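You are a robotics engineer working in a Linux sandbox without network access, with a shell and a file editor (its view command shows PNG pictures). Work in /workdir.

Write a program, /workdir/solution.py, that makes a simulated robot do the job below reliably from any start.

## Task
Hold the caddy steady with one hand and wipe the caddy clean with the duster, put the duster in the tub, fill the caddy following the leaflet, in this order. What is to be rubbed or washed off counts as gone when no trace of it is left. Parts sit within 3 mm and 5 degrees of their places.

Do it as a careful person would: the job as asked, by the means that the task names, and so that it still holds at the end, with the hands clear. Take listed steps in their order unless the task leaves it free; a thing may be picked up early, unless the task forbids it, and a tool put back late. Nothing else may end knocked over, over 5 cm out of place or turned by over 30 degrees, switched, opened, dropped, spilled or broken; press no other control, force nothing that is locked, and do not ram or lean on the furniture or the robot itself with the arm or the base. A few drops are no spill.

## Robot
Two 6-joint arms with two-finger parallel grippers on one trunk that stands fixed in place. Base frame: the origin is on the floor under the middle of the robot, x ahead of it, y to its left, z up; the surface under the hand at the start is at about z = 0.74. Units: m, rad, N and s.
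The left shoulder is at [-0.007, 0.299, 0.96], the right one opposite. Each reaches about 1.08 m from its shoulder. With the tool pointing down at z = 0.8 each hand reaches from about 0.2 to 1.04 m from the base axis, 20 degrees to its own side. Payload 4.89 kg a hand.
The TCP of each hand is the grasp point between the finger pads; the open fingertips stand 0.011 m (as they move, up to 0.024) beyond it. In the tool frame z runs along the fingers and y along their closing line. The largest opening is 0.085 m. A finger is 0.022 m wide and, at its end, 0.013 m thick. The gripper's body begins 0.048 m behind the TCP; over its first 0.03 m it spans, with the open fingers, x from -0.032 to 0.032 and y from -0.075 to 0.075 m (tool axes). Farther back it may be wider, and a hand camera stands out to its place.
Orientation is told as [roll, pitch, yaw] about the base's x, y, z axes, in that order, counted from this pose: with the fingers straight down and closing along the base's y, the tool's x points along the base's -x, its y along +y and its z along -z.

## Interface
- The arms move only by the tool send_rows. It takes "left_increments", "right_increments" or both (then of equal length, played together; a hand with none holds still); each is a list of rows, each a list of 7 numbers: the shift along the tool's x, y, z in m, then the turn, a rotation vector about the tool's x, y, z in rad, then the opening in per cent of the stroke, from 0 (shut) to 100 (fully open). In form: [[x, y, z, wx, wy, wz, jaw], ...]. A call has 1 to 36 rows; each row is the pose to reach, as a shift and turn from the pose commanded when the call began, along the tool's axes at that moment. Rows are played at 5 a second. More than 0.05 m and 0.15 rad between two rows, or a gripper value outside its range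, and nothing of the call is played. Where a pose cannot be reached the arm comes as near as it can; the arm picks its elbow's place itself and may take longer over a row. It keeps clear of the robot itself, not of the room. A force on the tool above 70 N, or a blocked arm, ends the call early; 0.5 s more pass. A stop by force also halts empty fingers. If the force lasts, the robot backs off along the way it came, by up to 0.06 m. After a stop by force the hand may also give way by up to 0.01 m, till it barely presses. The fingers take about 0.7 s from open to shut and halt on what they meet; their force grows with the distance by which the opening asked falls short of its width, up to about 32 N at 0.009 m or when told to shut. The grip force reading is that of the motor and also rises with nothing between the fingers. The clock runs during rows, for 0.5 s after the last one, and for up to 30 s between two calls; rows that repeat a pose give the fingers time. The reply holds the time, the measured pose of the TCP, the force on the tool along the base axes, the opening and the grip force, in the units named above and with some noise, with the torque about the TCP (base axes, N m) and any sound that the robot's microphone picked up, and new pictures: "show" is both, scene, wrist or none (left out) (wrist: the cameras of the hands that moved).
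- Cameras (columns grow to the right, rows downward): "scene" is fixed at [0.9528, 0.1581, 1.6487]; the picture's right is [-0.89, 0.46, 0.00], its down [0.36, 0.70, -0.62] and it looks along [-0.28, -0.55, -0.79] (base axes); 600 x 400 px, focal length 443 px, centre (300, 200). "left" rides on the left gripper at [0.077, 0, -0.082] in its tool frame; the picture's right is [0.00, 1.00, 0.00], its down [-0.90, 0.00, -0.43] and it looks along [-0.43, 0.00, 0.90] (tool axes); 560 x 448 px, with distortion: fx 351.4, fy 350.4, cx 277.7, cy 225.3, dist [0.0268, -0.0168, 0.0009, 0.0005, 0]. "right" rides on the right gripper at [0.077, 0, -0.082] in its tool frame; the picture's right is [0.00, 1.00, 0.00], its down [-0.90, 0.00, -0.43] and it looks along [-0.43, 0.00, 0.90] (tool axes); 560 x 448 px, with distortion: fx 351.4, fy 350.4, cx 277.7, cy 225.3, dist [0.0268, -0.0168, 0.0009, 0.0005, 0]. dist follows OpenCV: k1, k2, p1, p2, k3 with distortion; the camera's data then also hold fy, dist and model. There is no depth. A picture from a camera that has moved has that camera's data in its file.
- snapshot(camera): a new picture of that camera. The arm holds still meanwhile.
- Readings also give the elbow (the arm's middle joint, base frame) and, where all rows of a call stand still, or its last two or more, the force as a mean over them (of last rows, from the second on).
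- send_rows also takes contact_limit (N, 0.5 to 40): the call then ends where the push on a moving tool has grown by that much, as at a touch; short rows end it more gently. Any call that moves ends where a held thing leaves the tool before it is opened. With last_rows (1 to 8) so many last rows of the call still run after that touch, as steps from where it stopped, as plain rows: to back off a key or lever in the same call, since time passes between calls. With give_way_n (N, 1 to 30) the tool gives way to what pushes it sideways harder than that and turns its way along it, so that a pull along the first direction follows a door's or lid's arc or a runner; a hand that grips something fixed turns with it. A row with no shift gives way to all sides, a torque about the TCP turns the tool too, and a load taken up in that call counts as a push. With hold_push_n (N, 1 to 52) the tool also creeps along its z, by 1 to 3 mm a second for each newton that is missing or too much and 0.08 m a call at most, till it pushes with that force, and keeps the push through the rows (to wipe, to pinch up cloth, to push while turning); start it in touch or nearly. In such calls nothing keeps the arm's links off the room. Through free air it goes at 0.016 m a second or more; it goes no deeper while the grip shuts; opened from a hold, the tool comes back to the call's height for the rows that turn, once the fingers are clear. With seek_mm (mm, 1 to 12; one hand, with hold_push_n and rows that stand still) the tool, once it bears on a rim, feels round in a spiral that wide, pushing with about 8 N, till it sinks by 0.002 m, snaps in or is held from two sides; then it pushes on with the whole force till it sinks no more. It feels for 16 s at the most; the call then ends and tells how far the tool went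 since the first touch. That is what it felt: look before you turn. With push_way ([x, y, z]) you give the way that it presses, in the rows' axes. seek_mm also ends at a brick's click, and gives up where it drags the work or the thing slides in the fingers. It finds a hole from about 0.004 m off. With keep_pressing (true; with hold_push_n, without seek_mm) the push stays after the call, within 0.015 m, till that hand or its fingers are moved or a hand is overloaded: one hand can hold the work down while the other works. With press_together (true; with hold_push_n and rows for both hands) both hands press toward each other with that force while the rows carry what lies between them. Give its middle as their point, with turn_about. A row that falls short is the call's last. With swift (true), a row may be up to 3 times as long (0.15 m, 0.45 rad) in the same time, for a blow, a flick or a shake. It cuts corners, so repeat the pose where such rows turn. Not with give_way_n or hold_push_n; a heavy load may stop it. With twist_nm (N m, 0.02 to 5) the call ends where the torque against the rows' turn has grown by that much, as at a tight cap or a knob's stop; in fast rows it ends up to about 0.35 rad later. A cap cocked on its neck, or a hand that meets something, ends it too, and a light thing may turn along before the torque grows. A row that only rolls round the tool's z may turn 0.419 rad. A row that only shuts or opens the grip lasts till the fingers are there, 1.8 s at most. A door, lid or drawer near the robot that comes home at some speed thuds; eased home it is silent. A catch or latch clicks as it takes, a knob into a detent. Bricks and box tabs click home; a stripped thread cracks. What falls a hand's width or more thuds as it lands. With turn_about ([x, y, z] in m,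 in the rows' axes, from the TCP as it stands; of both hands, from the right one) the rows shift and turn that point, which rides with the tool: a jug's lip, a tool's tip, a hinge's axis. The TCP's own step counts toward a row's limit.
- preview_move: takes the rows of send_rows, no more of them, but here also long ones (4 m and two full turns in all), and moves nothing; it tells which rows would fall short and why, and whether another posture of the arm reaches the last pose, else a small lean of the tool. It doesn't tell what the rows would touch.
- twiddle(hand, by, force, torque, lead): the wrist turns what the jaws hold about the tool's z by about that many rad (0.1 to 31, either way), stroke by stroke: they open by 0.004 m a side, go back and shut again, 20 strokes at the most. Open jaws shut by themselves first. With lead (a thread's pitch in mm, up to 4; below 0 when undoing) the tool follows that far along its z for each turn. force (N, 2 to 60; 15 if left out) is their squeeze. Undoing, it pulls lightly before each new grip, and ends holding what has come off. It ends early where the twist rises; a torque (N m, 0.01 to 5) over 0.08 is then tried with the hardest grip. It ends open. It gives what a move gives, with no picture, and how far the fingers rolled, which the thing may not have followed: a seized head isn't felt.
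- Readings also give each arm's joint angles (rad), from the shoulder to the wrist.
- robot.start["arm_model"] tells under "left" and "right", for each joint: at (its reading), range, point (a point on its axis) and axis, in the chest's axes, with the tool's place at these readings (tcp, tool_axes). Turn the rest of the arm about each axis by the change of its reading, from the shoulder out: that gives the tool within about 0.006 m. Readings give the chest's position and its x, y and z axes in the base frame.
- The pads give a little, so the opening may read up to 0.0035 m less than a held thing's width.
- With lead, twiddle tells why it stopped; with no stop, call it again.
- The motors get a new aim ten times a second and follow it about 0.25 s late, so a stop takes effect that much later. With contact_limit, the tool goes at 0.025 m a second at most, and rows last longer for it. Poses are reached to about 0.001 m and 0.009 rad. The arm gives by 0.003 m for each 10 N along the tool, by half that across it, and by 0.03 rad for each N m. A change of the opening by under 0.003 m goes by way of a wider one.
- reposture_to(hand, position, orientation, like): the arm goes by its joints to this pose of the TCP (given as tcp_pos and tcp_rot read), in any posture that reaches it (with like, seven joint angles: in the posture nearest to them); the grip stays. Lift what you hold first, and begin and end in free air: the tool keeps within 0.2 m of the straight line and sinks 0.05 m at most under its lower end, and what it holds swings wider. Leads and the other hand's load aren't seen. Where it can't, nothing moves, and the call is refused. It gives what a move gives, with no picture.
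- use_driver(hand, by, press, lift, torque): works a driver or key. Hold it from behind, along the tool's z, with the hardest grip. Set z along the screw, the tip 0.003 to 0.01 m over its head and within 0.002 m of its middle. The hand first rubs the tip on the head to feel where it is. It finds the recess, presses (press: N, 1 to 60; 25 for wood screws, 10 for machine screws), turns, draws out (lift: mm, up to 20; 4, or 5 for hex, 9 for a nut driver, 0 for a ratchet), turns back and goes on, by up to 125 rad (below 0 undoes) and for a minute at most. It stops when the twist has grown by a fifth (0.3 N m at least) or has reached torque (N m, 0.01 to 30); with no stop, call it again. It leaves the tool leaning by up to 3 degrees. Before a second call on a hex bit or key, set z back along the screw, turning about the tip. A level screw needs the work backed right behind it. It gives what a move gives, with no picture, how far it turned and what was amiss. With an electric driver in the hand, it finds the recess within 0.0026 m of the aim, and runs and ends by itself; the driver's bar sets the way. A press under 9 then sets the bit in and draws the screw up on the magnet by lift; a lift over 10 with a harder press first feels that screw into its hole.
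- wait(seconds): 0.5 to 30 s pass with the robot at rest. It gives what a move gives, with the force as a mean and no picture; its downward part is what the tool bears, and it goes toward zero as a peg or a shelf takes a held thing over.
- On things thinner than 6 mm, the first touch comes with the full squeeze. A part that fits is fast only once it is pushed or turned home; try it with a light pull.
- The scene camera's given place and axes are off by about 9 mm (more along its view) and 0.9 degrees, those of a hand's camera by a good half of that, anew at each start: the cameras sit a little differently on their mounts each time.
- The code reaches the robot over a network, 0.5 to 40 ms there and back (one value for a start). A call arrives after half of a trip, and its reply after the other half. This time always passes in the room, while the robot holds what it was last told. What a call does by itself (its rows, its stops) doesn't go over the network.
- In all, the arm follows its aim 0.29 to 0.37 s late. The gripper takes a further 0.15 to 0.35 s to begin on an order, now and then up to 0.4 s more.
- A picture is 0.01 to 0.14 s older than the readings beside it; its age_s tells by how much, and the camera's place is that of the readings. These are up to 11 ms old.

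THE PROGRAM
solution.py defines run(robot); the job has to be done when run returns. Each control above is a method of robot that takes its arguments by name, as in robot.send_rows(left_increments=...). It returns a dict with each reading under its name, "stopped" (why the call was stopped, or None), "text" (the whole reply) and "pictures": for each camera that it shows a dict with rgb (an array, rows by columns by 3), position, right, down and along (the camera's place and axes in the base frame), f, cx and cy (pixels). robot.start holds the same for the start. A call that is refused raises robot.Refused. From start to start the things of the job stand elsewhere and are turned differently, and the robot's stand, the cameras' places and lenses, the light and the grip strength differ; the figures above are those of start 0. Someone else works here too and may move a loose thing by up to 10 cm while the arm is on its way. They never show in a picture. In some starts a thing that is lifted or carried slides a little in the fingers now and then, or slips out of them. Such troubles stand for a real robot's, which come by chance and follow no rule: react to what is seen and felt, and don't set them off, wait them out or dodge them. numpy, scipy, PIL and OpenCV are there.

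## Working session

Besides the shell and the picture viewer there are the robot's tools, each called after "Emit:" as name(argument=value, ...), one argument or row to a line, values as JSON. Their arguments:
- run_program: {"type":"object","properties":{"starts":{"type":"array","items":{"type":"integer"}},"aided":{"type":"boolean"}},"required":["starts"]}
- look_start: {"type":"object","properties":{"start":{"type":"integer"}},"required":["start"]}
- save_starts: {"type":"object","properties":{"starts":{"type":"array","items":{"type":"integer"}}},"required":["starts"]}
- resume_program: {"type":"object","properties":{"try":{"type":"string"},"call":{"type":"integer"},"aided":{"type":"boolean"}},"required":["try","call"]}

Start 0 reads:
t: 0.0
left_tcp_pos: [0.5604, -0.0092, 1.0298]
left_tcp_rot: [0.0, 0.0, 0.0]
left_wrist_force: [0.3, 0.3, 0.3]
left_wrist_torque: [-0.02, 0.0, 0.0]
left_width: 0.0851
left_gripper_force: 0.0
left_joint angles: [0.504, 0.391, 0.0, 1.388, 1.778, 1.571, 0.504]
left_elbow: [0.1992, 0.3373, 1.3502]
right_tcp_pos: [0.4443, -0.5065, 1.0317]
right_tcp_rot: [0.0, 0.0, 0.002]
right_wrist_force: [-0.8, 0.1, -0.6]
right_wrist_torque: [0.02, 0.0, -0.02]
right_width: 0.0854
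right_gripper_force: 0.0
right_joint angles: [-0.569, -0.26, 0.0, 2.082, 1.822, 1.571, -0.569]
right_elbow: [-0.0286, -0.3532, 1.3693]
chest position: [-0.0001, 0.0, 0.96]
chest axes: [[1.0, 0.0004, 0.0], [-0.0004, 1.0, 0.0], [0.0, 0.0, 1.0]]
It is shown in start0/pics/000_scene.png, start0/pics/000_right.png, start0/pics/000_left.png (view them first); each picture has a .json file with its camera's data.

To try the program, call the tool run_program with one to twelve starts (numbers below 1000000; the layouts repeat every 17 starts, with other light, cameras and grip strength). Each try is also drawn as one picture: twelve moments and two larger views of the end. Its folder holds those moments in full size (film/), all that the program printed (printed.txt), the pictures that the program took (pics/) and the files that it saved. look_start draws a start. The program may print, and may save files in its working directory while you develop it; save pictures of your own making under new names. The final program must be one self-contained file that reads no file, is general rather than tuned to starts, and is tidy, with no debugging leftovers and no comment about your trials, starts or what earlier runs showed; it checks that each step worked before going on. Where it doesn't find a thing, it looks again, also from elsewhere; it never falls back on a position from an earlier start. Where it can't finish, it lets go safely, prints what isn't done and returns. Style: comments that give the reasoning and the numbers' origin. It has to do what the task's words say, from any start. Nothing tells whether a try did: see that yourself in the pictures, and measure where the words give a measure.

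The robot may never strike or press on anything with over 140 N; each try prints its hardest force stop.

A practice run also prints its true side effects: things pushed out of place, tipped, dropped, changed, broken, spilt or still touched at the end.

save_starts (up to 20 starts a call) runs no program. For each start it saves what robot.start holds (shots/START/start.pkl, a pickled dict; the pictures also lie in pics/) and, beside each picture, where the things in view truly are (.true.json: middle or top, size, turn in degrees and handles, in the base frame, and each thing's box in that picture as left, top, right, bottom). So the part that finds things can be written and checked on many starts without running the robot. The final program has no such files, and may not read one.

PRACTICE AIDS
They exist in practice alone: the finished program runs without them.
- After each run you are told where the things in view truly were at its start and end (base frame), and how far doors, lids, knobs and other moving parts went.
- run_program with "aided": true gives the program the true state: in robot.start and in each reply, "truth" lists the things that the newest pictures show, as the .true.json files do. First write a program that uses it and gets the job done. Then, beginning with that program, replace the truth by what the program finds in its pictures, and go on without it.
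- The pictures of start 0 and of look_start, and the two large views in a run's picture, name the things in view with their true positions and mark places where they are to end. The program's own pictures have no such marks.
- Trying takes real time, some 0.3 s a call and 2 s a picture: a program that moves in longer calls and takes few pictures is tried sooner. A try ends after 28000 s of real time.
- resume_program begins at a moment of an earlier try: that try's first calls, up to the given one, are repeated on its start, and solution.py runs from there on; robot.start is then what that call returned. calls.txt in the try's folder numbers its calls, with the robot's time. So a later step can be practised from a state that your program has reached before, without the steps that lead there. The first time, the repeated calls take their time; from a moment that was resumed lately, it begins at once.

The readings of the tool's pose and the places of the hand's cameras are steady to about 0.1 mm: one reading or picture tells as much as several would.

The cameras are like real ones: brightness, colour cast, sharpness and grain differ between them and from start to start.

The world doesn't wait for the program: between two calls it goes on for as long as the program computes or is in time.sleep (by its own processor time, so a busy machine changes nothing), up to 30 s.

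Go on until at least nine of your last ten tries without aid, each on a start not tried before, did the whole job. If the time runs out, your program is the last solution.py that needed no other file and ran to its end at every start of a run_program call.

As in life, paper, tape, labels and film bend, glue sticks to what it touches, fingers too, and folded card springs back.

```bash
cd /workdir; ls -laR . | head -50; cat start0/pics/*.json; nproc; free -g; python3 -c "import cv2, scipy, numpy; print(cv2.__version__, scipy.__version__, numpy.__version__)"
```

```text
.:
total 16
drwxr-xr-x  4 agent agent 4096 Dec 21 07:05 .
drwxr-xr-x 22 root  root  4096 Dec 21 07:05 ..
drwxr-xr-x  2 agent agent 4096 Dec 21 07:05 pics
drwxr-xr-x  3 agent agent 4096 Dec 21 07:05 start0

./pics:
total 8
drwxr-xr-x 2 agent agent 4096 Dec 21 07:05 .
drwxr-xr-x 4 agent agent 4096 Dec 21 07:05 ..

./start0:
total 12
drwxr-xr-x 3 agent agent 4096 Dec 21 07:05 .
drwxr-xr-x 4 agent agent 4096 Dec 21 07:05 ..
drwxr-xr-x 2 agent agent 4096 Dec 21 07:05 pics

./start0/pics:
total 988
drwxr-xr-x 2 agent agent   4096 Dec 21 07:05 .
drwxr-xr-x 3 agent agent   4096 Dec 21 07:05 ..
-rw-r--r-- 1 agent agent    274 Jan  1  1970 000_left.json
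-rw-r--r-- 1 agent agent 307905 Jan  1  1970 000_left.png
-rw-r--r-- 1 agent agent    272 Jan  1  1970 000_right.json
-rw-r--r-- 1 agent agent 336720 Jan  1  1970 000_right.png
-rw-r--r-- 1 agent agent    198 Jan  1  1970 000_scene.json
-rw-r--r-- 1 agent agent 337018 Jan  1  1970 000_scene.png
{"position": [0.4836, -0.0097, 1.111], "right": [-0.0026, 1.0, -0.0008], "down": [0.9029, 0.0027, 0.4298], "along": [0.4298, 0.0004, -0.9029], "f": 351.4, "cx": 277.7, "cy": 225.3, "fy": 350.4, "dist": [0.0268, -0.0168, 0.0009, 0.0005, 0], "model": "radial", "age_s": 0.054}{"position": [0.3672, -0.5066, 1.1131], "right": [-0.0024, 1.0, -0.0011], "down": [0.9031, 0.0026, 0.4297], "along": [0.4297, 0.0, -0.9031], "f": 351.4, "cx": 277.7, "cy": 225.3, "fy": 350.4, "dist": [0.0268, -0.0168, 0.0009, 0.0005, 0], "model": "radial", "age_s": 0.018}{"position": [0.9528, 0.1581, 1.6487], "right": [-0.8871, 0.4615, 0.0], "down": [0.3631, 0.6979, -0.6173], "along": [-0.2849, -0.5476, -0.7867], "f": 443.0, "cx": 300.0, "cy": 200.0, "age_s": 0.098}2
               total        used        free      shared  buff/cache   available
Mem:               3           0           3           0           0           3
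Swap:              0           0           0
4.12.0 1.16.1 2.3.5
```

View /workdir/start0/pics/000_scene.png

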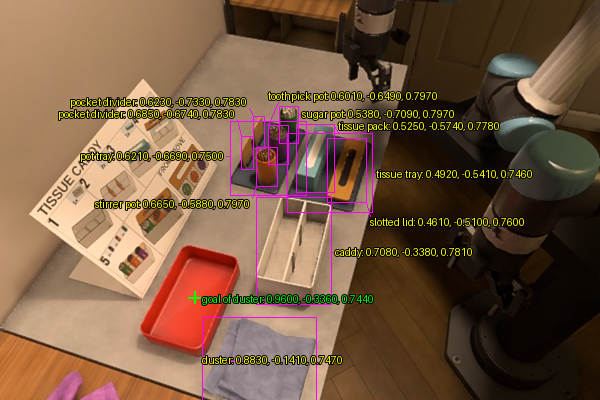

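View /workdir/start0/pics/000_right.png

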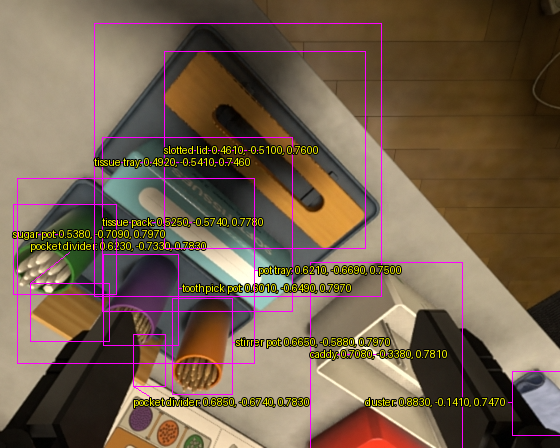

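View /workdir/start0/pics/000_left.png

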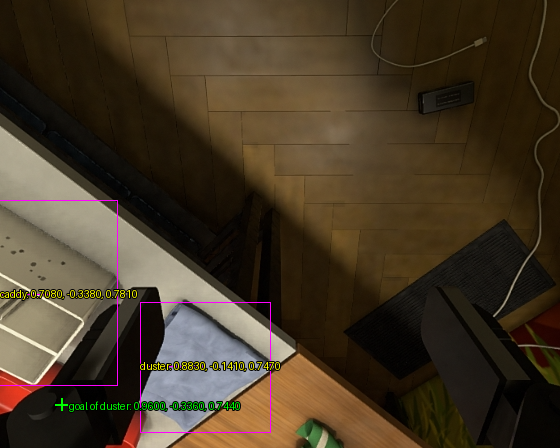

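Emit:
save_starts(
  starts=[0,1,2,3,4,5,6,7,8,9,10,11,12,13,14,15,16],
)

```text
shots/0: start.pkl, pics/000_scene.true.json, pics/000_right.true.json, pics/000_left.true.json
shots/1: start.pkl, pics/000_scene.true.json, pics/000_right.true.json, pics/000_left.true.json
shots/2: start.pkl, pics/000_scene.true.json, pics/000_right.true.json, pics/000_left.true.json
shots/3: start.pkl, pics/000_scene.true.json, pics/000_right.true.json, pics/000_left.true.json
shots/4: start.pkl, pics/000_scene.true.json, pics/000_right.true.json, pics/000_left.true.json
shots/5: start.pkl, pics/000_scene.true.json, pics/000_right.true.json, pics/000_left.true.json
shots/6: start.pkl, pics/000_scene.true.json, pics/000_right.true.json, pics/000_left.true.json
shots/7: start.pkl, pics/000_scene.true.json, pics/000_right.true.json, pics/000_left.true.json
shots/8: start.pkl, pics/000_scene.true.json, pics/000_right.true.json, pics/000_left.true.json
shots/9: start.pkl, pics/000_scene.true.json, pics/000_right.true.json, pics/000_left.true.json
shots/10: start.pkl, pics/000_scene.true.json, pics/000_right.true.json, pics/000_left.true.json
shots/11: start.pkl, pics/000_scene.true.json, pics/000_right.true.json, pics/000_left.true.json
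shots/12: start.pkl, pics/000_scene.true.json, pics/000_right.true.json, pics/000_left.true.json
shots/13: start.pkl, pics/000_scene.true.json, pics/000_right.true.json, pics/000_left.true.json
shots/14: start.pkl, pics/000_scene.true.json, pics/000_right.true.json, pics/000_left.true.json
shots/15: start.pkl, pics/000_scene.true.json, pics/000_right.true.json, pics/000_left.true.json
shots/16: start.pkl, pics/000_scene.true.json, pics/000_right.true.json, pics/000_left.true.json
```

```bash
cd /workdir; ls shots/0 shots/0/pics; cat shots/0/pics/000_scene.true.json; echo; cat shots/0/pics/000_right.true.json; python3 -c "
import pickle
d=pickle.load(open('shots/0/start.pkl','rb'))
for k,v in d.items():
    if k=='pictures':
        for c,p in v.items(): print(c,{a:(b if a!='rgb' else b.shape) for a,b in p.items()})
    else: print(k,':',v)
"
```

```text
shots/0:
pics
start.pkl

shots/0/pics:
000_left.json
000_left.png
000_left.true.json
000_right.json
000_right.png
000_right.true.json
000_scene.json
000_scene.png
000_scene.true.json
{"time_s": 0.0, "things": [{"name": "caddy", "centre": [0.708, -0.338, 0.781], "size": [0.224, 0.125, 0.082], "yaw": -131.0, "tilt": 0, "foot_top_z": [0.74, 0.822], "box": [256, 197, 331, 304]}, {"name": "duster", "centre": [0.883, -0.141, 0.747], "corners": [[1.008, -0.158, 0.745], [0.877, -0.026, 0.747], [0.766, -0.136, 0.753], [0.903, -0.263, 0.741]], "top_z": 0.767, "box": [202, 317, 316, 400]}, {"name": "duster tub", "top": [0.96, -0.336, 0.744], "size": [0.214, 0.134], "yaw": -134.0}, {"name": "pocket divider", "centre": [0.685, -0.674, 0.783], "size": [0.057, 0.005, 0.076], "yaw": -136.0, "tilt": 0, "foot_top_z": [0.745, 0.821], "box": [241, 136, 253, 169]}, {"name": "pocket divider", "centre": [0.623, -0.733, 0.783], "size": [0.057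, 0.005, 0.076], "yaw": -136.0, "tilt": 0, "foot_top_z": [0.745, 0.821], "box": [253, 116, 264, 148]}, {"name": "tissue pack", "centre": [0.525, -0.574, 0.778], "size": [0.196, 0.051, 0.066], "yaw": -135.0, "tilt": 0, "foot_top_z": [0.745, 0.811], "box": [296, 124, 334, 192]}, {"name": "slotted lid", "centre": [0.461, -0.51, 0.76], "size": [0.224, 0.06, 0.015], "yaw": -135.0, "tilt": 0, "foot_top_z": [0.753, 0.768], "box": [327, 138, 366, 202]}, {"name": "sugar pot", "centre": [0.538, -0.709, 0.797], "size": [0.051, 0.051, 0.105], "yaw": -136.0, "tilt": 0, "foot_top_z": [0.745, 0.85], "box": [279, 106, 298, 143]}, {"name": "stirrer pot", "centre": [0.665, -0.588, 0.797], "size": [0.051, 0.051, 0.105], "yaw": -136.0, "tilt": 0, "foot_top_z": [0.745, 0.85], "box": [256, 147, 277, 186]}, {"name": "toothpick pot", "centre": [0.601, -0.649, 0.797], "size": [0.051, 0.051, 0.105], "yaw": -136.0, "tilt": 0, "foot_top_z": [0.745, 0.85], "box": [268, 125, 288, 164]}, {"name": "tissue tray", "centre": [0.492, -0.541, 0.746], "size": [0.26, 0.18, 0.013], "yaw": -135.0, "tilt": 0, "foot_top_z": [0.74, 0.753], "box": [287, 133, 372, 212]}, {"name": "pot tray", "centre": [0.621, -0.669, 0.75], "size": [0.26, 0.14, 0.021], "yaw": -136.0, "tilt": 0, "foot_top_z": [0.74, 0.761], "box": [230, 121, 306, 195]}]}
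{"time_s": 0.0, "things": [{"name": "caddy", "centre": [0.708, -0.338, 0.781], "size": [0.224, 0.125, 0.082], "yaw": -131.0, "tilt": 0, "foot_top_z": [0.74, 0.822], "box": [310, 262, 462, 452]}, {"name": "duster", "centre": [0.883, -0.141, 0.747], "corners": [[1.008, -0.158, 0.745], [0.877, -0.026, 0.747], [0.766, -0.136, 0.753], [0.903, -0.263, 0.741]], "top_z": 0.767, "box": [512, 371, 565, 435]}, {"name": "duster tub", "top": [0.96, -0.336, 0.744], "size": [0.214, 0.134], "yaw": -134.0}, {"name": "pocket divider", "centre": [0.685, -0.674, 0.783], "size": [0.057, 0.005, 0.076], "yaw": -136.0, "tilt": 0, "foot_top_z": [0.745, 0.821], "box": [133, 334, 165, 386]}, {"name": "pocket divider", "centre": [0.623, -0.733, 0.783], "size": [0.057, 0.005, 0.076], "yaw": -136.0, "tilt": 0, "foot_top_z": [0.745, 0.821], "box": [30, 283, 109, 341]}, {"name": "tissue pack", "centre": [0.525, -0.574, 0.778], "size": [0.196, 0.051, 0.066], "yaw": -135.0, "tilt": 0, "foot_top_z": [0.745, 0.811], "box": [102, 137, 292, 311]}, {"name": "slotted lid", "centre": [0.461, -0.51, 0.76], "size": [0.224, 0.06, 0.015], "yaw": -135.0, "tilt": 0, "foot_top_z": [0.753, 0.768], "box": [164, 51, 365, 248]}, {"name": "sugar pot", "centre": [0.538, -0.709, 0.797], "size": [0.051, 0.051, 0.105], "yaw": -136.0, "tilt": 0, "foot_top_z": [0.745, 0.85], "box": [13, 204, 116, 294]}, {"name": "stirrer pot", "centre": [0.665, -0.588, 0.797], "size": [0.051, 0.051, 0.105], "yaw": -136.0, "tilt": 0, "foot_top_z": [0.745, 0.85], "box": [172, 298, 232, 394]}, {"name": "toothpick pot", "centre": [0.601, -0.649, 0.797], "size": [0.051, 0.051, 0.105], "yaw": -136.0, "tilt": 0, "foot_top_z": [0.745, 0.85], "box": [103, 254, 178, 345]}, {"name": "tissue tray", "centre": [0.492, -0.541, 0.746], "size": [0.26, 0.18, 0.013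], "yaw": -135.0, "tilt": 0, "foot_top_z": [0.74, 0.753], "box": [94, 23, 381, 296]}, {"name": "pot tray", "centre": [0.621, -0.669, 0.75], "size": [0.26, 0.14, 0.021], "yaw": -136.0, "tilt": 0, "foot_top_z": [0.74, 0.761], "box": [17, 178, 254, 363]}]}stopped : None
text : t: 0.0
left_tcp_pos: [0.5604, -0.0092, 1.0298]
left_tcp_rot: [0.0, 0.0, 0.0]
left_wrist_force: [0.3, 0.3, 0.3]
left_wrist_torque: [-0.02, 0.0, 0.0]
left_width: 0.0851
left_gripper_force: 0.0
left_joint angles: [0.504, 0.391, 0.0, 1.388, 1.778, 1.571, 0.504]
left_elbow: [0.1992, 0.3373, 1.3502]
right_tcp_pos: [0.4443, -0.5065, 1.0317]
right_tcp_rot: [0.0, 0.0, 0.002]
right_wrist_force: [-0.8, 0.1, -0.6]
right_wrist_torque: [0.02, 0.0, -0.02]
right_width: 0.0854
right_gripper_force: 0.0
right_joint angles: [-0.569, -0.26, 0.0, 2.082, 1.822, 1.571, -0.569]
right_elbow: [-0.0286, -0.3532, 1.3693]
chest position: [-0.0001, 0.0, 0.96]
chest axes: [[1.0, 0.0004, 0.0], [-0.0004, 1.0, 0.0], [0.0, 0.0, 1.0]]
t : 0.0
left_tcp_pos : [0.5604, -0.0092, 1.0298]
left_tcp_rot : [0.0, 0.0, 0.0]
left_wrist_force : [0.3, 0.3, 0.3]
left_wrist_torque : [-0.02, 0.0, 0.0]
left_width : 0.0851
left_gripper_force : 0.0
left_joint angles : [0.504, 0.391, 0.0, 1.388, 1.778, 1.571, 0.504]
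left_elbow : [0.1992, 0.3373, 1.3502]
right_tcp_pos : [0.4443, -0.5065, 1.0317]
right_tcp_rot : [0.0, 0.0, 0.002]
right_wrist_force : [-0.8, 0.1, -0.6]
right_wrist_torque : [0.02, 0.0, -0.02]
right_width : 0.0854
right_gripper_force : 0.0
right_joint angles : [-0.569, -0.26, 0.0, 2.082, 1.822, 1.571, -0.569]
right_elbow : [-0.0286, -0.3532, 1.3693]
chest position : [-0.0001, 0.0, 0.96]
chest axes : [[1.0, 0.0004, 0.0], [-0.0004, 1.0, 0.0], [0.0, 0.0, 1.0]]
scene {'position': array([0.9528, 0.1581, 1.6487]), 'right': array([-0.8871,  0.4615,  0.    ]), 'down': array([ 0.3631,  0.6979, -0.6173]), 'along': array([-0.2849, -0.5476, -0.7867]), 'f': 443.0, 'cx': 300.0, 'cy': 200.0, 'age_s': 0.098, 'rgb': (400, 600, 3)}
right {'position': array([ 0.3672, -0.5066,  1.1131]), 'right': array([-0.0024,  1.    , -0.0011]), 'down': array([0.9031, 0.0026, 0.4297]), 'along': array([ 0.4297,  0.    , -0.9031]), 'f': 351.4, 'cx': 277.7, 'cy': 225.3, 'fy': 350.4, 'dist': array([ 0.0268, -0.0168,  0.0009,  0.0005,  0.    ]), 'model': 'radial', 'age_s': 0.018, 'rgb': (448, 560, 3)}
left {'position': array([ 0.4836, -0.0097,  1.111 ]), 'right': array([-2.6e-03,  1.0e+00, -8.0e-04]), 'down': array([0.9029, 0.0027, 0.4298]), 'along': array([ 4.298e-01,  4.000e-04, -9.029e-01]), 'f': 351.4, 'cx': 277.7, 'cy': 225.3, 'fy': 350.4, 'dist': array([ 0.0268, -0.0168,  0.0009,  0.0005,  0.    ]), 'model': 'radial', 'age_s': 0.054, 'rgb': (448, 560, 3)}
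arm_model : {'left': {'at': [0.50457, 0.39148, 0.0, 1.38754, 1.77919, 1.5708, 0.50492], 'range': [[-2.96706, 2.96706], [-1.65806, 1.95477], [0.0, 0.0], [0.03491, 2.86234], [-1.15192, 4.76475], [-2.96706, 2.96706], [-3.05433, 3.05433]], 'point': [[0.06, 0.42, 0.0], [-0.0067, 0.2992, 0.0], [-0.0067, 0.2992, 0.0], [0.1986, 0.3355, 0.3928], [0.5343, 0.1501, 0.3118], [0.4729, 0.0389, 0.3118], [0.5605, -0.0094, 0.2118]], 'axis': [[0.0, 0.0, -1.0], [0.4834, 0.8754, 0.0], [0.0, 0.0, 0.0], [0.4834, 0.8754, 0.0], [-0.4834, -0.8754, 0.0], [0.8754, -0.4834, 0.0001], [-0.0001, 0.0001, 1.0]], 'slides': [False, False, False, False, False, False, False], 'tcp': [0.5605, -0.0094, 0.0698], 'tool_axes': [[-1.0, -0.0004, -0.0001], [-0.0004, 1.0, -0.0001], [0.0001, -0.0001, -1.0]]}, 'right': {'at': [-0.56863, -0.26058, 0.0, 2.08183, 1.82125, 1.57097, -0.56915], 'range': [[-2.96706, 2.96706], [-1.65806, 1.95477], [0.0, 0.0], [0.03491, 2.86234], [-1.15192, 4.76475], [-2.96706, 2.96706], [-3.05433, 3.05433]], 'point': [[0.06, -0.42, 0.0], [0.1343, -0.3037, 0.0], [0.1343, -0.3037, 0.0], [-0.0285, -0.3551, 0.4106], [0.2915, -0.5596, 0.3135], [0.3599, -0.4526, 0.3135], [0.4442, -0.5065, 0.2135]], 'axis': [[0.0, 0.0, 1.0], [0.5385, 0.8426, 0.0], [0.0, 0.0, 0.0], [0.5385, 0.8426, 0.0], [-0.5385, -0.8426, 0.0], [-0.8426, 0.5385, -0.0002], [0.0001, -0.0002, -1.0]], 'slides': [False, False, False, False, False, False, False], 'tcp': [0.4442, -0.5065, 0.0715], 'tool_axes': [[-1.0, -0.0005, -0.0001], [-0.0005, 1.0, -0.0002], [0.0001, -0.0002, -1.0]]}}
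```

```bash
cd /workdir; mkdir -p my; cat > mont.py <<'E'
import cv2, numpy as np, sys
def mont(ims, cols, out, scale=1):
    h=max(i.shape[0] for i in ims); w=max(i.shape[1] for i in ims)
    rows=(len(ims)+cols-1)//cols
    M=np.zeros((rows*h,cols*w,3),np.uint8)
    for k,i in enumerate(ims):
        if i.ndim==2: i=np.dstack([i]*3)
        M[(k//cols)*h:(k//cols)*h+i.shape[0],(k%cols)*w:(k%cols)*w+i.shape[1]]=i
    if scale!=1: M=cv2.resize(M,None,fx=scale,fy=scale,interpolation=cv2.INTER_CUBIC if scale>1 else cv2.INTER_AREA)
    cv2.imwrite(out,M)
if __name__=='__main__':
    out=sys.argv[1]; cols=int(sys.argv[2]); sc=float(sys.argv[3])
    ims=[]
    for f in sys.argv[4:]:
        i=cv2.imread(f); cv2.putText(i,f[-28:],(3,12),0,0.4,(0,255,255),1); ims.append(i)
    mont(ims,cols,out,sc)
E
python3 mont.py my/a.png 3 1 shots/{0,1,2,3,4,5,6,7,8}/pics/000_scene.png
python3 mont.py my/b.png 3 1 shots/{9,10,11,12,13,14,15,16}/pics/000_scene.png
```

```text
(no output)
```

View /workdir/my/a.png

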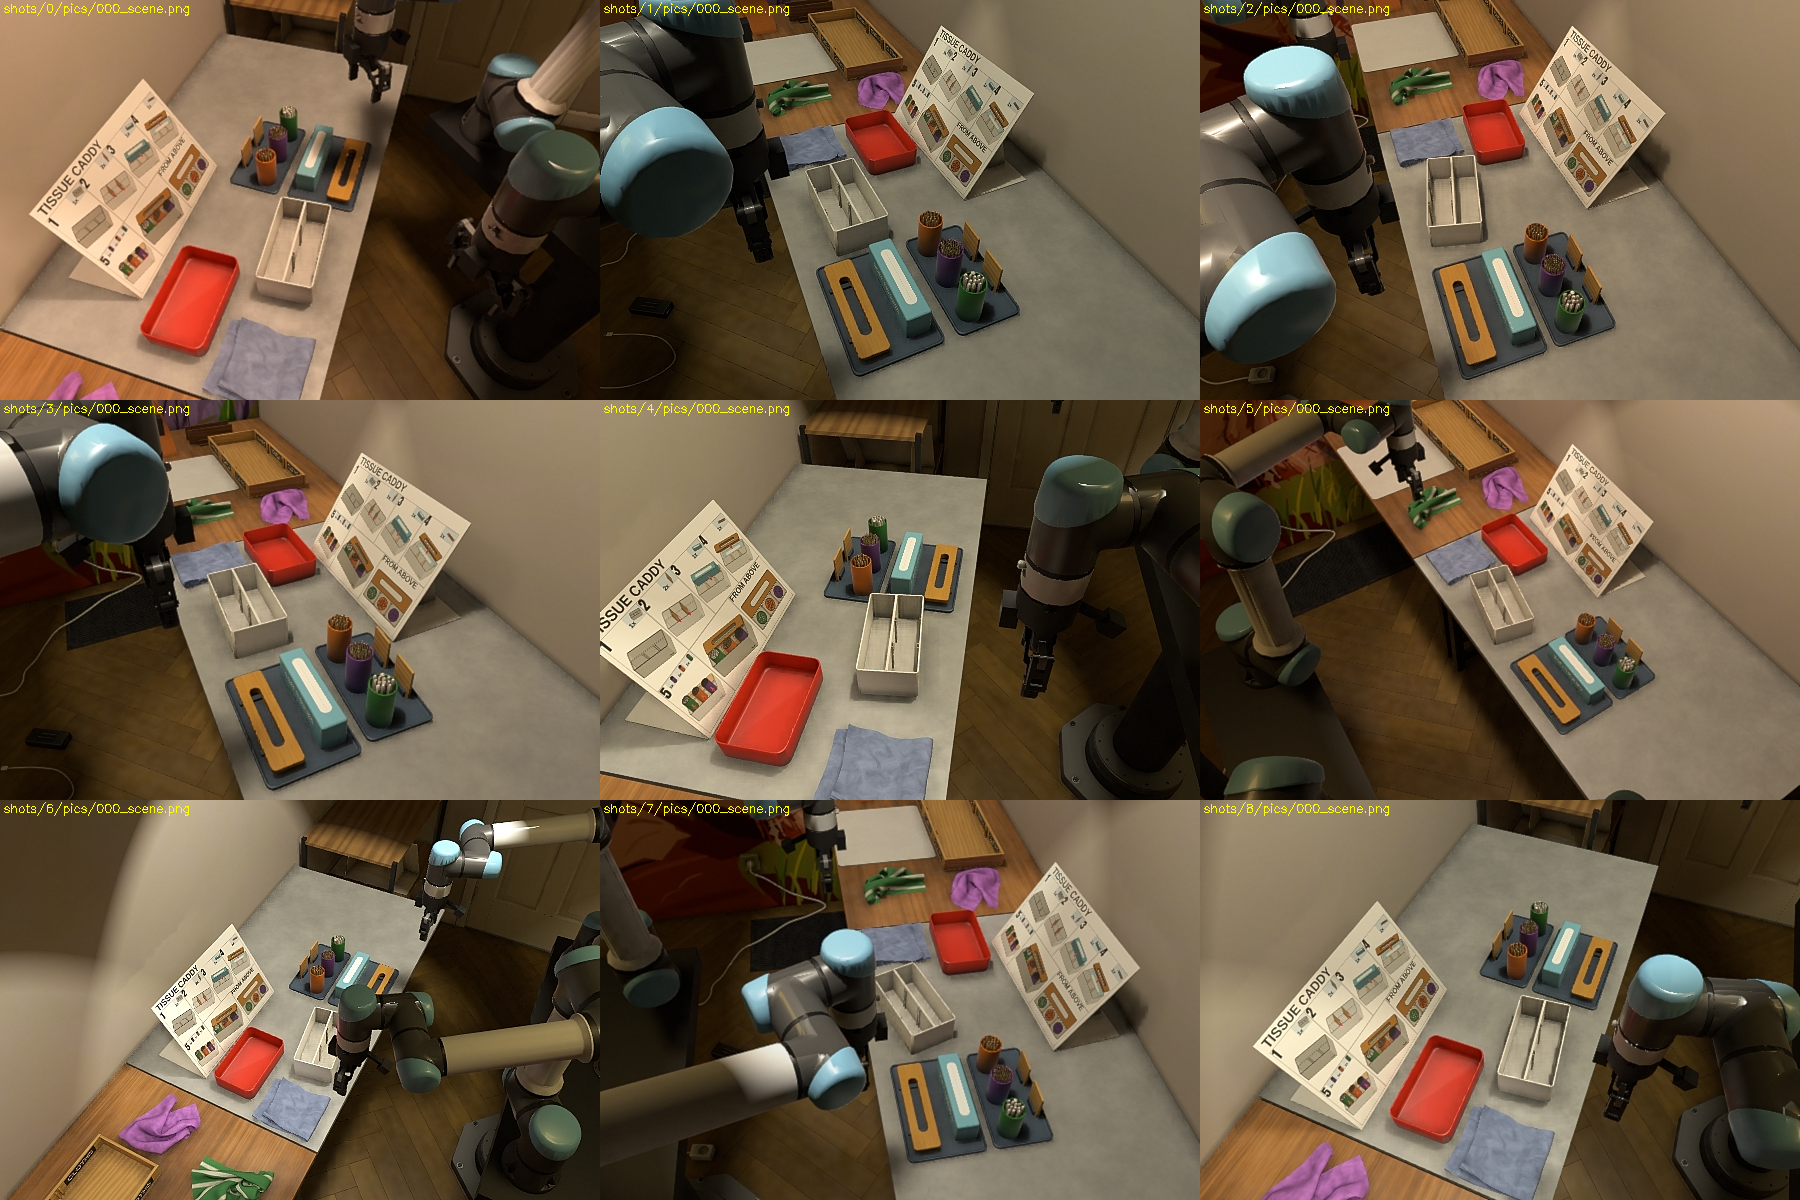

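View /workdir/my/b.png

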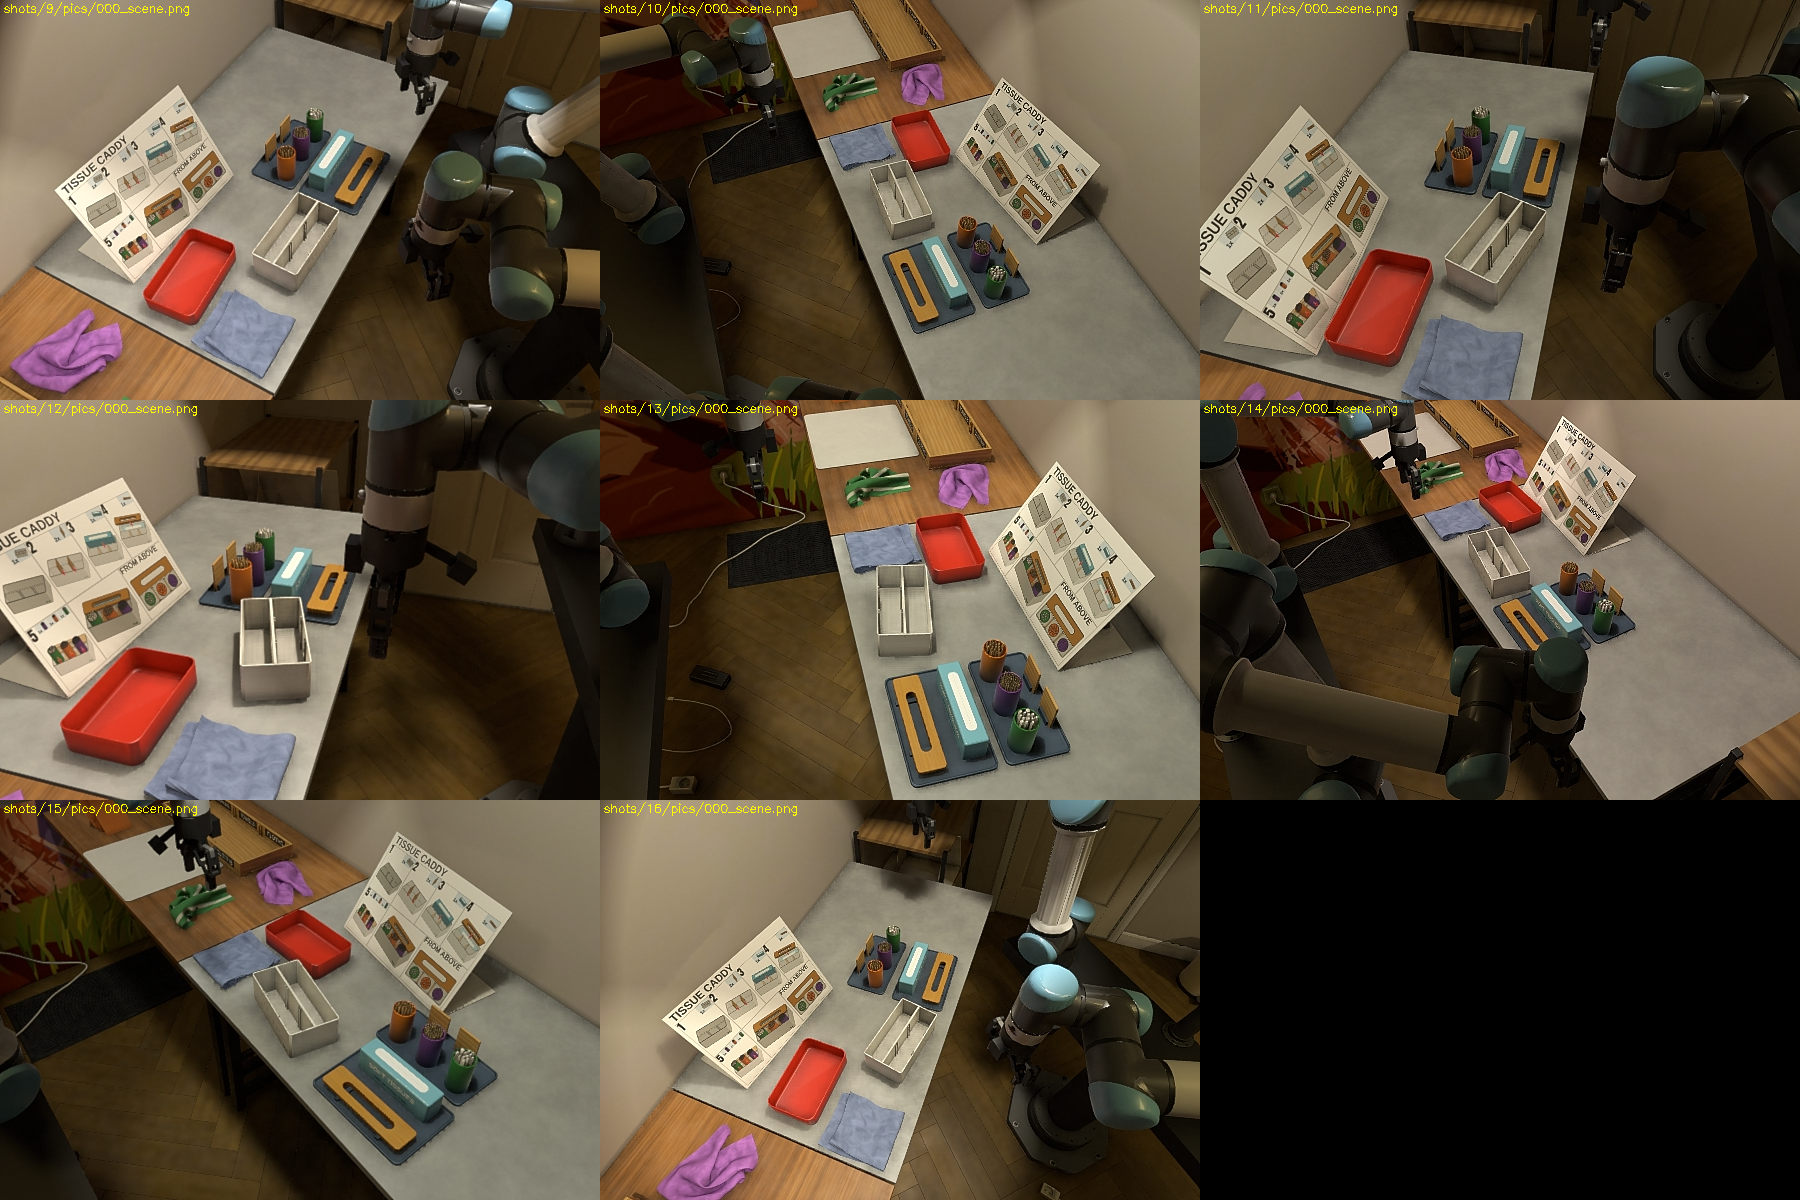

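```bash
cd /workdir; cat > tab.py <<'E'
import json,pickle,numpy as np
for s in range(17):
    d=pickle.load(open(f'shots/{s}/start.pkl','rb'))
    T={}
    for c in ['scene','left','right']:
        for t in json.load(open(f'shots/{s}/pics/000_{c}.true.json'))['things']:
            k=(t['name'],tuple(t.get('centre',t.get('top'))))
            T[k]=t
    print('==',s,'L',d['left_tcp_pos'],d['left_tcp_rot'],'R',d['right_tcp_pos'],d['right_tcp_rot'],'chest',d['chest position'],'cam',d['pictures']['scene']['position'],d['pictures']['scene']['f'])
    print('   ', '; '.join(f"{k[0]} {k[1]} {t.get('yaw')}" for k,t in T.items()))
    if s<3: print([ (k[0],t.get('size')) for k,t in T.items()])
E
python3 tab.py; python3 mont.py my/a.png 4 0.9 shots/{1,2,3,4,5,6,7,8}/pics/000_{left,right}.png
```

```text
== 0 L [0.5604, -0.0092, 1.0298] [0.0, 0.0, 0.0] R [0.4443, -0.5065, 1.0317] [0.0, 0.0, 0.002] chest [-0.0001, 0.0, 0.96] cam [0.9528 0.1581 1.6487] 443.0
    caddy (0.708, -0.338, 0.781) -131.0; duster (0.883, -0.141, 0.747) None; duster tub (0.96, -0.336, 0.744) -134.0; pocket divider (0.685, -0.674, 0.783) -136.0; pocket divider (0.623, -0.733, 0.783) -136.0; tissue pack (0.525, -0.574, 0.778) -135.0; slotted lid (0.461, -0.51, 0.76) -135.0; sugar pot (0.538, -0.709, 0.797) -136.0; stirrer pot (0.665, -0.588, 0.797) -136.0; toothpick pot (0.601, -0.649, 0.797) -136.0; tissue tray (0.492, -0.541, 0.746) -135.0; pot tray (0.621, -0.669, 0.75) -136.0
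[('caddy', [0.224, 0.125, 0.082]), ('duster', None), ('duster tub', [0.214, 0.134]), ('pocket divider', [0.057, 0.005, 0.076]), ('pocket divider', [0.057, 0.005, 0.076]), ('tissue pack', [0.196, 0.051, 0.066]), ('slotted lid', [0.224, 0.06, 0.015]), ('sugar pot', [0.051, 0.051, 0.105]), ('stirrer pot', [0.051, 0.051, 0.105]), ('toothpick pot', [0.051, 0.051, 0.105]), ('tissue tray', [0.26, 0.18, 0.013]), ('pot tray', [0.26, 0.14, 0.021])]
== 1 L [0.5833, 0.3877, 1.0494] [0.0, 0.0, 0.0] R [0.5531, -0.0906, 1.0821] [0.002, 0.0, 0.0] chest [0.0002, 0.0001, 0.96] cam [ 0.5633 -0.5305  1.4984] 453.4
    caddy (0.752, 0.224, 0.781) -88.0; duster (0.724, 0.524, 0.747) None; duster tub (0.923, 0.45, 0.744) -89.0; pocket divider (0.963, 0.008, 0.783) -90.0; pocket divider (0.963, -0.078, 0.783) -90.0; tissue pack (0.776, -0.035, 0.778) -89.0; slotted lid (0.685, -0.036, 0.76) -89.0; sugar pot (0.888, -0.124, 0.797) -90.0; stirrer pot (0.886, 0.052, 0.797) -90.0; toothpick pot (0.887, -0.036, 0.797) -90.0; tissue tray (0.729, -0.036, 0.746) -89.0
[('caddy', [0.224, 0.125, 0.082]), ('duster', None), ('duster tub', [0.214, 0.134]), ('pocket divider', [0.057, 0.005, 0.076]), ('pocket divider', [0.057, 0.005, 0.076]), ('tissue pack', [0.196, 0.051, 0.066]), ('slotted lid', [0.224, 0.06, 0.015]), ('sugar pot', [0.051, 0.051, 0.105]), ('stirrer pot', [0.051, 0.051, 0.105]), ('toothpick pot', [0.051, 0.051, 0.105]), ('tissue tray', [0.26, 0.18, 0.013])]
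== 2 L [0.5375, 0.4386, 1.0174] [0.0, 0.0, 0.0] R [0.5543, -0.0821, 1.0939] [0.002, 0.0, 0.0] chest [0.0001, 0.0001, 0.9602] cam [ 0.6145 -0.4484  1.5868] 428.1
    caddy (0.741, 0.253, 0.781) -103.0; duster (0.724, 0.524, 0.747) None; duster tub (0.922, 0.483, 0.744) -94.0; pocket divider (0.953, 0.008, 0.783) -90.0; pocket divider (0.953, -0.078, 0.783) -90.0; tissue pack (0.777, -0.035, 0.778) -90.0; slotted lid (0.686, -0.035, 0.76) -90.0; sugar pot (0.877, -0.123, 0.797) -90.0; stirrer pot (0.877, 0.053, 0.797) -90.0; toothpick pot (0.877, -0.035, 0.797) -90.0; tissue tray (0.73, -0.035, 0.746) -90.0
[('caddy', [0.224, 0.125, 0.082]), ('duster', None), ('duster tub', [0.214, 0.134]), ('pocket divider', [0.057, 0.005, 0.076]), ('pocket divider', [0.057, 0.005, 0.076]), ('tissue pack', [0.196, 0.051, 0.066]), ('slotted lid', [0.224, 0.06, 0.015]), ('sugar pot', [0.051, 0.051, 0.105]), ('stirrer pot', [0.051, 0.051, 0.105]), ('toothpick pot', [0.051, 0.051, 0.105]), ('tissue tray', [0.26, 0.18, 0.013])]
== 3 L [0.6181, 0.5014, 1.0384] [0.0, 0.0, 0.0] R [0.5591, -0.0383, 1.0851] [0.002, 0.0, 0.0] chest [0.0001, -0.0, 0.96] cam [ 0.5407 -0.5541  1.4528] 465.0
    caddy (0.748, 0.259, 0.781) -92.0; duster (0.724, 0.524, 0.747) None; duster tub (0.91, 0.463, 0.744) -89.0; pocket divider (0.962, 0.016, 0.783) -92.0; pocket divider (0.958, -0.07, 0.783) -92.0; tissue pack (0.777, -0.035, 0.778) -90.0; slotted lid (0.686, -0.035, 0.76) -90.0; sugar pot (0.881, -0.112, 0.797) -92.0; stirrer pot (0.888, 0.064, 0.797) -92.0; toothpick pot (0.884, -0.024, 0.797) -92.0; tissue tray (0.73, -0.035, 0.746) -90.0; tub (0.91, 0.463, 0.767) -89.0; tea towel (0.754, 0.812, 0.758) None
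== 4 L [0.5075, 0.4595, 1.0292] [0.0, 0.0, 0.0] R [0.4328, -0.5161, 1.0319] [0.0, 0.0, 0.0] chest [0.0, -0.0001, 0.96] cam [0.5907 0.9025 1.5456] 459.6
    caddy (0.758, 0.244, 0.781) -84.0; duster (0.724, 0.524, 0.747) None; duster tub (0.959, 0.438, 0.744) -90.0; pocket divider (0.953, 0.008, 0.783) -90.0; pocket divider (0.953, -0.078, 0.783) -90.0; tissue pack (0.777, -0.035, 0.778) -90.0; slotted lid (0.686, -0.035, 0.76) -90.0; sugar pot (0.877, -0.123, 0.797) -90.0; stirrer pot (0.877, 0.053, 0.797) -90.0; toothpick pot (0.877, -0.035, 0.797) -90.0
== 5 L [0.5913, 0.5309, 1.1099] [0.0, 0.0, 0.0] R [0.4505, -0.491, 1.0238] [0.0, 0.0, 0.0] chest [0.0, -0.0001, 0.96] cam [ 0.1685 -0.5932  2.0888] 549.5
    caddy (0.726, 0.27, 0.781) -102.0; duster (0.724, 0.524, 0.747) None; duster tub (0.906, 0.471, 0.744) -90.0; pocket divider (0.953, 0.008, 0.783) -90.0; pocket divider (0.953, -0.078, 0.783) -90.0; tissue pack (0.777, -0.035, 0.778) -90.0; slotted lid (0.686, -0.035, 0.76) -90.0; sugar pot (0.877, -0.123, 0.797) -90.0; stirrer pot (0.877, 0.053, 0.797) -90.0; toothpick pot (0.877, -0.035, 0.797) -90.0
== 6 L [0.5462, 0.5548, 1.09] [0.0, 0.0, 0.0] R [0.555, -0.0776, 1.0581] [0.002, 0.0, 0.0] chest [0.0001, 0.0002, 0.9599] cam [0.3027 1.2517 2.2097] 549.5
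    caddy (0.741, 0.289, 0.781) -81.0; duster (0.724, 0.524, 0.747) None; duster tub (0.92, 0.448, 0.744) -91.0; pocket divider (0.953, 0.008, 0.783) -90.0; pocket divider (0.953, -0.078, 0.783) -90.0; tissue pack (0.777, -0.035, 0.778) -90.0; slotted lid (0.686, -0.035, 0.76) -90.0; sugar pot (0.877, -0.123, 0.797) -90.0; stirrer pot (0.877, 0.053, 0.797) -90.0; toothpick pot (0.877, -0.035, 0.797) -90.0; tissue tray (0.73, -0.035, 0.746) -90.0
== 7 L [0.5471, 0.4698, 1.0507] [0.0, 0.0, 0.0] R [0.551, -0.1016, 1.0524] [0.0, 0.0, 0.0] chest [0.0, 0.0001, 0.96] cam [ 0.521  -0.6625  1.8707] 549.5
    caddy (0.728, 0.244, 0.781) -73.0; duster (0.724, 0.524, 0.747) None; duster tub (0.915, 0.483, 0.744) -91.0; pocket divider (0.953, 0.008, 0.783) -90.0; pocket divider (0.953, -0.078, 0.783) -90.0; tissue pack (0.777, -0.035, 0.778) -90.0; slotted lid (0.686, -0.035, 0.76) -90.0; sugar pot (0.877, -0.123, 0.797) -90.0; stirrer pot (0.877, 0.053, 0.797) -90.0; toothpick pot (0.877, -0.035, 0.797) -90.0; tissue tray (0.73, -0.035, 0.746) -90.0
== 8 L [0.5579, 0.43, 1.0014] [0.0, 0.0, 0.0] R [0.4391, -0.5038, 1.061] [0.0, 0.0, 0.0] chest [-0.0001, 0.0, 0.9599] cam [0.6141 0.7946 1.6802] 444.7
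    caddy (0.745, 0.276, 0.781) -83.0; duster (0.724, 0.524, 0.747) None; duster tub (0.911, 0.448, 0.744) -88.0; pocket divider (0.953, 0.008, 0.783) -90.0; pocket divider (0.953, -0.078, 0.783) -90.0; tissue pack (0.777, -0.035, 0.778) -90.0; slotted lid (0.686, -0.035, 0.76) -90.0; sugar pot (0.877, -0.123, 0.797) -90.0; stirrer pot (0.877, 0.053, 0.797) -90.0; toothpick pot (0.877, -0.035, 0.797) -90.0; tub (0.911, 0.448, 0.767) -88.0
== 9 L [0.5603, -0.0152, 1.0405] [0.0, 0.0, 0.0] R [0.3683, -0.4736, 1.0472] [0.0, 0.0, 0.0] chest [0.0001, 0.0002, 0.96] cam [0.9504 0.4309 1.9314] 549.5
    caddy (0.704, -0.332, 0.781) -137.0; duster (0.883, -0.141, 0.747) None; duster tub (0.975, -0.316, 0.744) -131.0; pocket divider (0.68, -0.668, 0.783) -135.0; pocket divider (0.619, -0.729, 0.783) -135.0; tissue pack (0.525, -0.574, 0.778) -135.0; slotted lid (0.461, -0.51, 0.76) -135.0; sugar pot (0.533, -0.707, 0.797) -135.0; stirrer pot (0.658, -0.582, 0.797) -135.0; toothpick pot (0.596, -0.645, 0.797) -135.0; tissue tray (0.492, -0.541, 0.746) -135.0; pot tray (0.615, -0.664, 0.75) -135.0
== 10 L [0.4443, 0.4036, 1.0613] [0.0, 0.0, 0.0] R [0.4315, -0.5127, 1.0823] [0.0, 0.0, 0.0] chest [0.0002, 0.0001, 0.96] cam [ 0.3704 -0.7296  2.0841] 549.5
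    caddy (0.756, 0.244, 0.781) -92.0; duster (0.724, 0.524, 0.747) None; duster tub (0.914, 0.464, 0.744) -93.0; pocket divider (0.961, 0.007, 0.783) -90.0; pocket divider (0.962, -0.079, 0.783) -90.0; tissue pack (0.777, -0.035, 0.778) -90.0; slotted lid (0.686, -0.035, 0.76) -90.0; sugar pot (0.886, -0.125, 0.797) -90.0; stirrer pot (0.885, 0.051, 0.797) -90.0; toothpick pot (0.886, -0.037, 0.797) -90.0
== 11 L [0.5178, 0.4503, 1.0355] [0.0, 0.0, 0.0] R [0.5948, -0.1022, 1.0641] [0.0, 0.0, 0.0] chest [-0.0001, 0.0, 0.9599] cam [0.5766 0.8803 1.5624] 456.0
    caddy (0.732, 0.267, 0.781) -107.0; duster (0.724, 0.524, 0.747) None; duster tub (0.92, 0.455, 0.744) -90.0; pocket divider (0.953, 0.008, 0.783) -90.0; pocket divider (0.953, -0.078, 0.783) -90.0; tissue pack (0.777, -0.035, 0.778) -90.0; slotted lid (0.686, -0.035, 0.76) -90.0; sugar pot (0.877, -0.123, 0.797) -90.0; stirrer pot (0.877, 0.053, 0.797) -90.0; toothpick pot (0.877, -0.035, 0.797) -90.0; tissue tray (0.73, -0.035, 0.746) -90.0
== 12 L [0.5185, 0.4695, 1.0068] [0.0, 0.0, 0.0] R [0.5525, -0.0953, 1.1055] [0.0, 0.0, 0.0] chest [-0.0001, -0.0, 0.9599] cam [0.484  1.0091 1.3764] 511.2
    caddy (0.737, 0.249, 0.781) -70.0; duster (0.724, 0.524, 0.747) None; duster tub (0.923, 0.452, 0.744) -90.0; pocket divider (0.953, 0.008, 0.783) -90.0; pocket divider (0.953, -0.078, 0.783) -90.0; tissue pack (0.777, -0.035, 0.778) -90.0; slotted lid (0.686, -0.035, 0.76) -90.0; sugar pot (0.877, -0.123, 0.797) -90.0; stirrer pot (0.877, 0.053, 0.797) -90.0; toothpick pot (0.877, -0.035, 0.797) -90.0; tissue tray (0.73, -0.035, 0.746) -90.0
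== 13 L [0.447, 0.4584, 1.0534] [0.0, 0.0, 0.0] R [0.4444, -0.4965, 1.0032] [0.0, 0.0, 0.0] chest [0.0001, -0.0003, 0.9601] cam [ 0.5188 -0.6091  1.7685] 548.2
    caddy (0.726, 0.26, 0.781) -102.0; duster (0.724, 0.524, 0.747) None; duster tub (0.903, 0.461, 0.744) -91.0; pocket divider (0.953, 0.008, 0.783) -90.0; pocket divider (0.953, -0.078, 0.783) -90.0; tissue pack (0.777, -0.035, 0.778) -90.0; slotted lid (0.686, -0.035, 0.76) -90.0; sugar pot (0.877, -0.123, 0.797) -90.0; stirrer pot (0.877, 0.053, 0.797) -90.0; toothpick pot (0.877, -0.035, 0.797) -90.0
== 14 L [0.5372, 0.4014, 1.0167] [0.0, 0.0, 0.0] R [0.4348, -0.5096, 1.024] [0.0, 0.0, 0.0] chest [0.0, 0.0001, 0.9601] cam [ 0.1322 -0.8689  1.9077] 540.4
    caddy (0.735, 0.232, 0.781) -97.0; duster (0.724, 0.524, 0.747) None; duster tub (0.917, 0.484, 0.744) -87.0; pocket divider (0.953, 0.008, 0.783) -90.0; pocket divider (0.953, -0.078, 0.783) -90.0; tissue pack (0.777, -0.035, 0.778) -90.0; slotted lid (0.686, -0.035, 0.76) -90.0; sugar pot (0.877, -0.123, 0.797) -90.0; stirrer pot (0.877, 0.053, 0.797) -90.0; toothpick pot (0.877, -0.035, 0.797) -90.0
== 15 L [0.6286, 0.465, 1.0759] [0.0, 0.0, 0.0] R [0.4371, -0.5011, 1.0544] [0.0, 0.0, 0.0] chest [0.0, -0.0001, 0.9599] cam [ 0.1816 -0.474   1.7109] 549.5
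    caddy (0.726, 0.259, 0.781) -102.0; duster (0.724, 0.524, 0.747) None; duster tub (0.908, 0.443, 0.744) -87.0; pocket divider (0.963, 0.016, 0.783) -90.0; pocket divider (0.963, -0.07, 0.783) -90.0; tissue pack (0.779, -0.043, 0.778) -88.0; slotted lid (0.688, -0.047, 0.76) -88.0; sugar pot (0.887, -0.114, 0.797) -90.0; stirrer pot (0.887, 0.062, 0.797) -90.0; toothpick pot (0.887, -0.026, 0.797) -90.0; tub (0.908, 0.443, 0.767) -87.0
== 16 L [0.5544, -0.0812, 1.0051] [0.0, 0.0, 0.0] R [0.3593, -0.8986, 1.0495] [0.0, 0.0, 0.0] chest [-0.0001, -0.0001, 0.9599] cam [0.9092 0.1153 1.7188] 344.7
    caddy (0.687, -0.334, 0.781) -144.0; duster (0.883, -0.141, 0.747) None; duster tub (0.978, -0.329, 0.744) -134.0; pocket divider (0.691, -0.679, 0.783) -134.0; pocket divider (0.631, -0.741, 0.783) -134.0; tissue pack (0.527, -0.579, 0.778) -132.0; slotted lid (0.46, -0.518, 0.76) -132.0; sugar pot (0.545, -0.72, 0.797) -134.0; stirrer pot (0.668, -0.594, 0.797) -134.0; toothpick pot (0.606, -0.657, 0.797) -134.0
```

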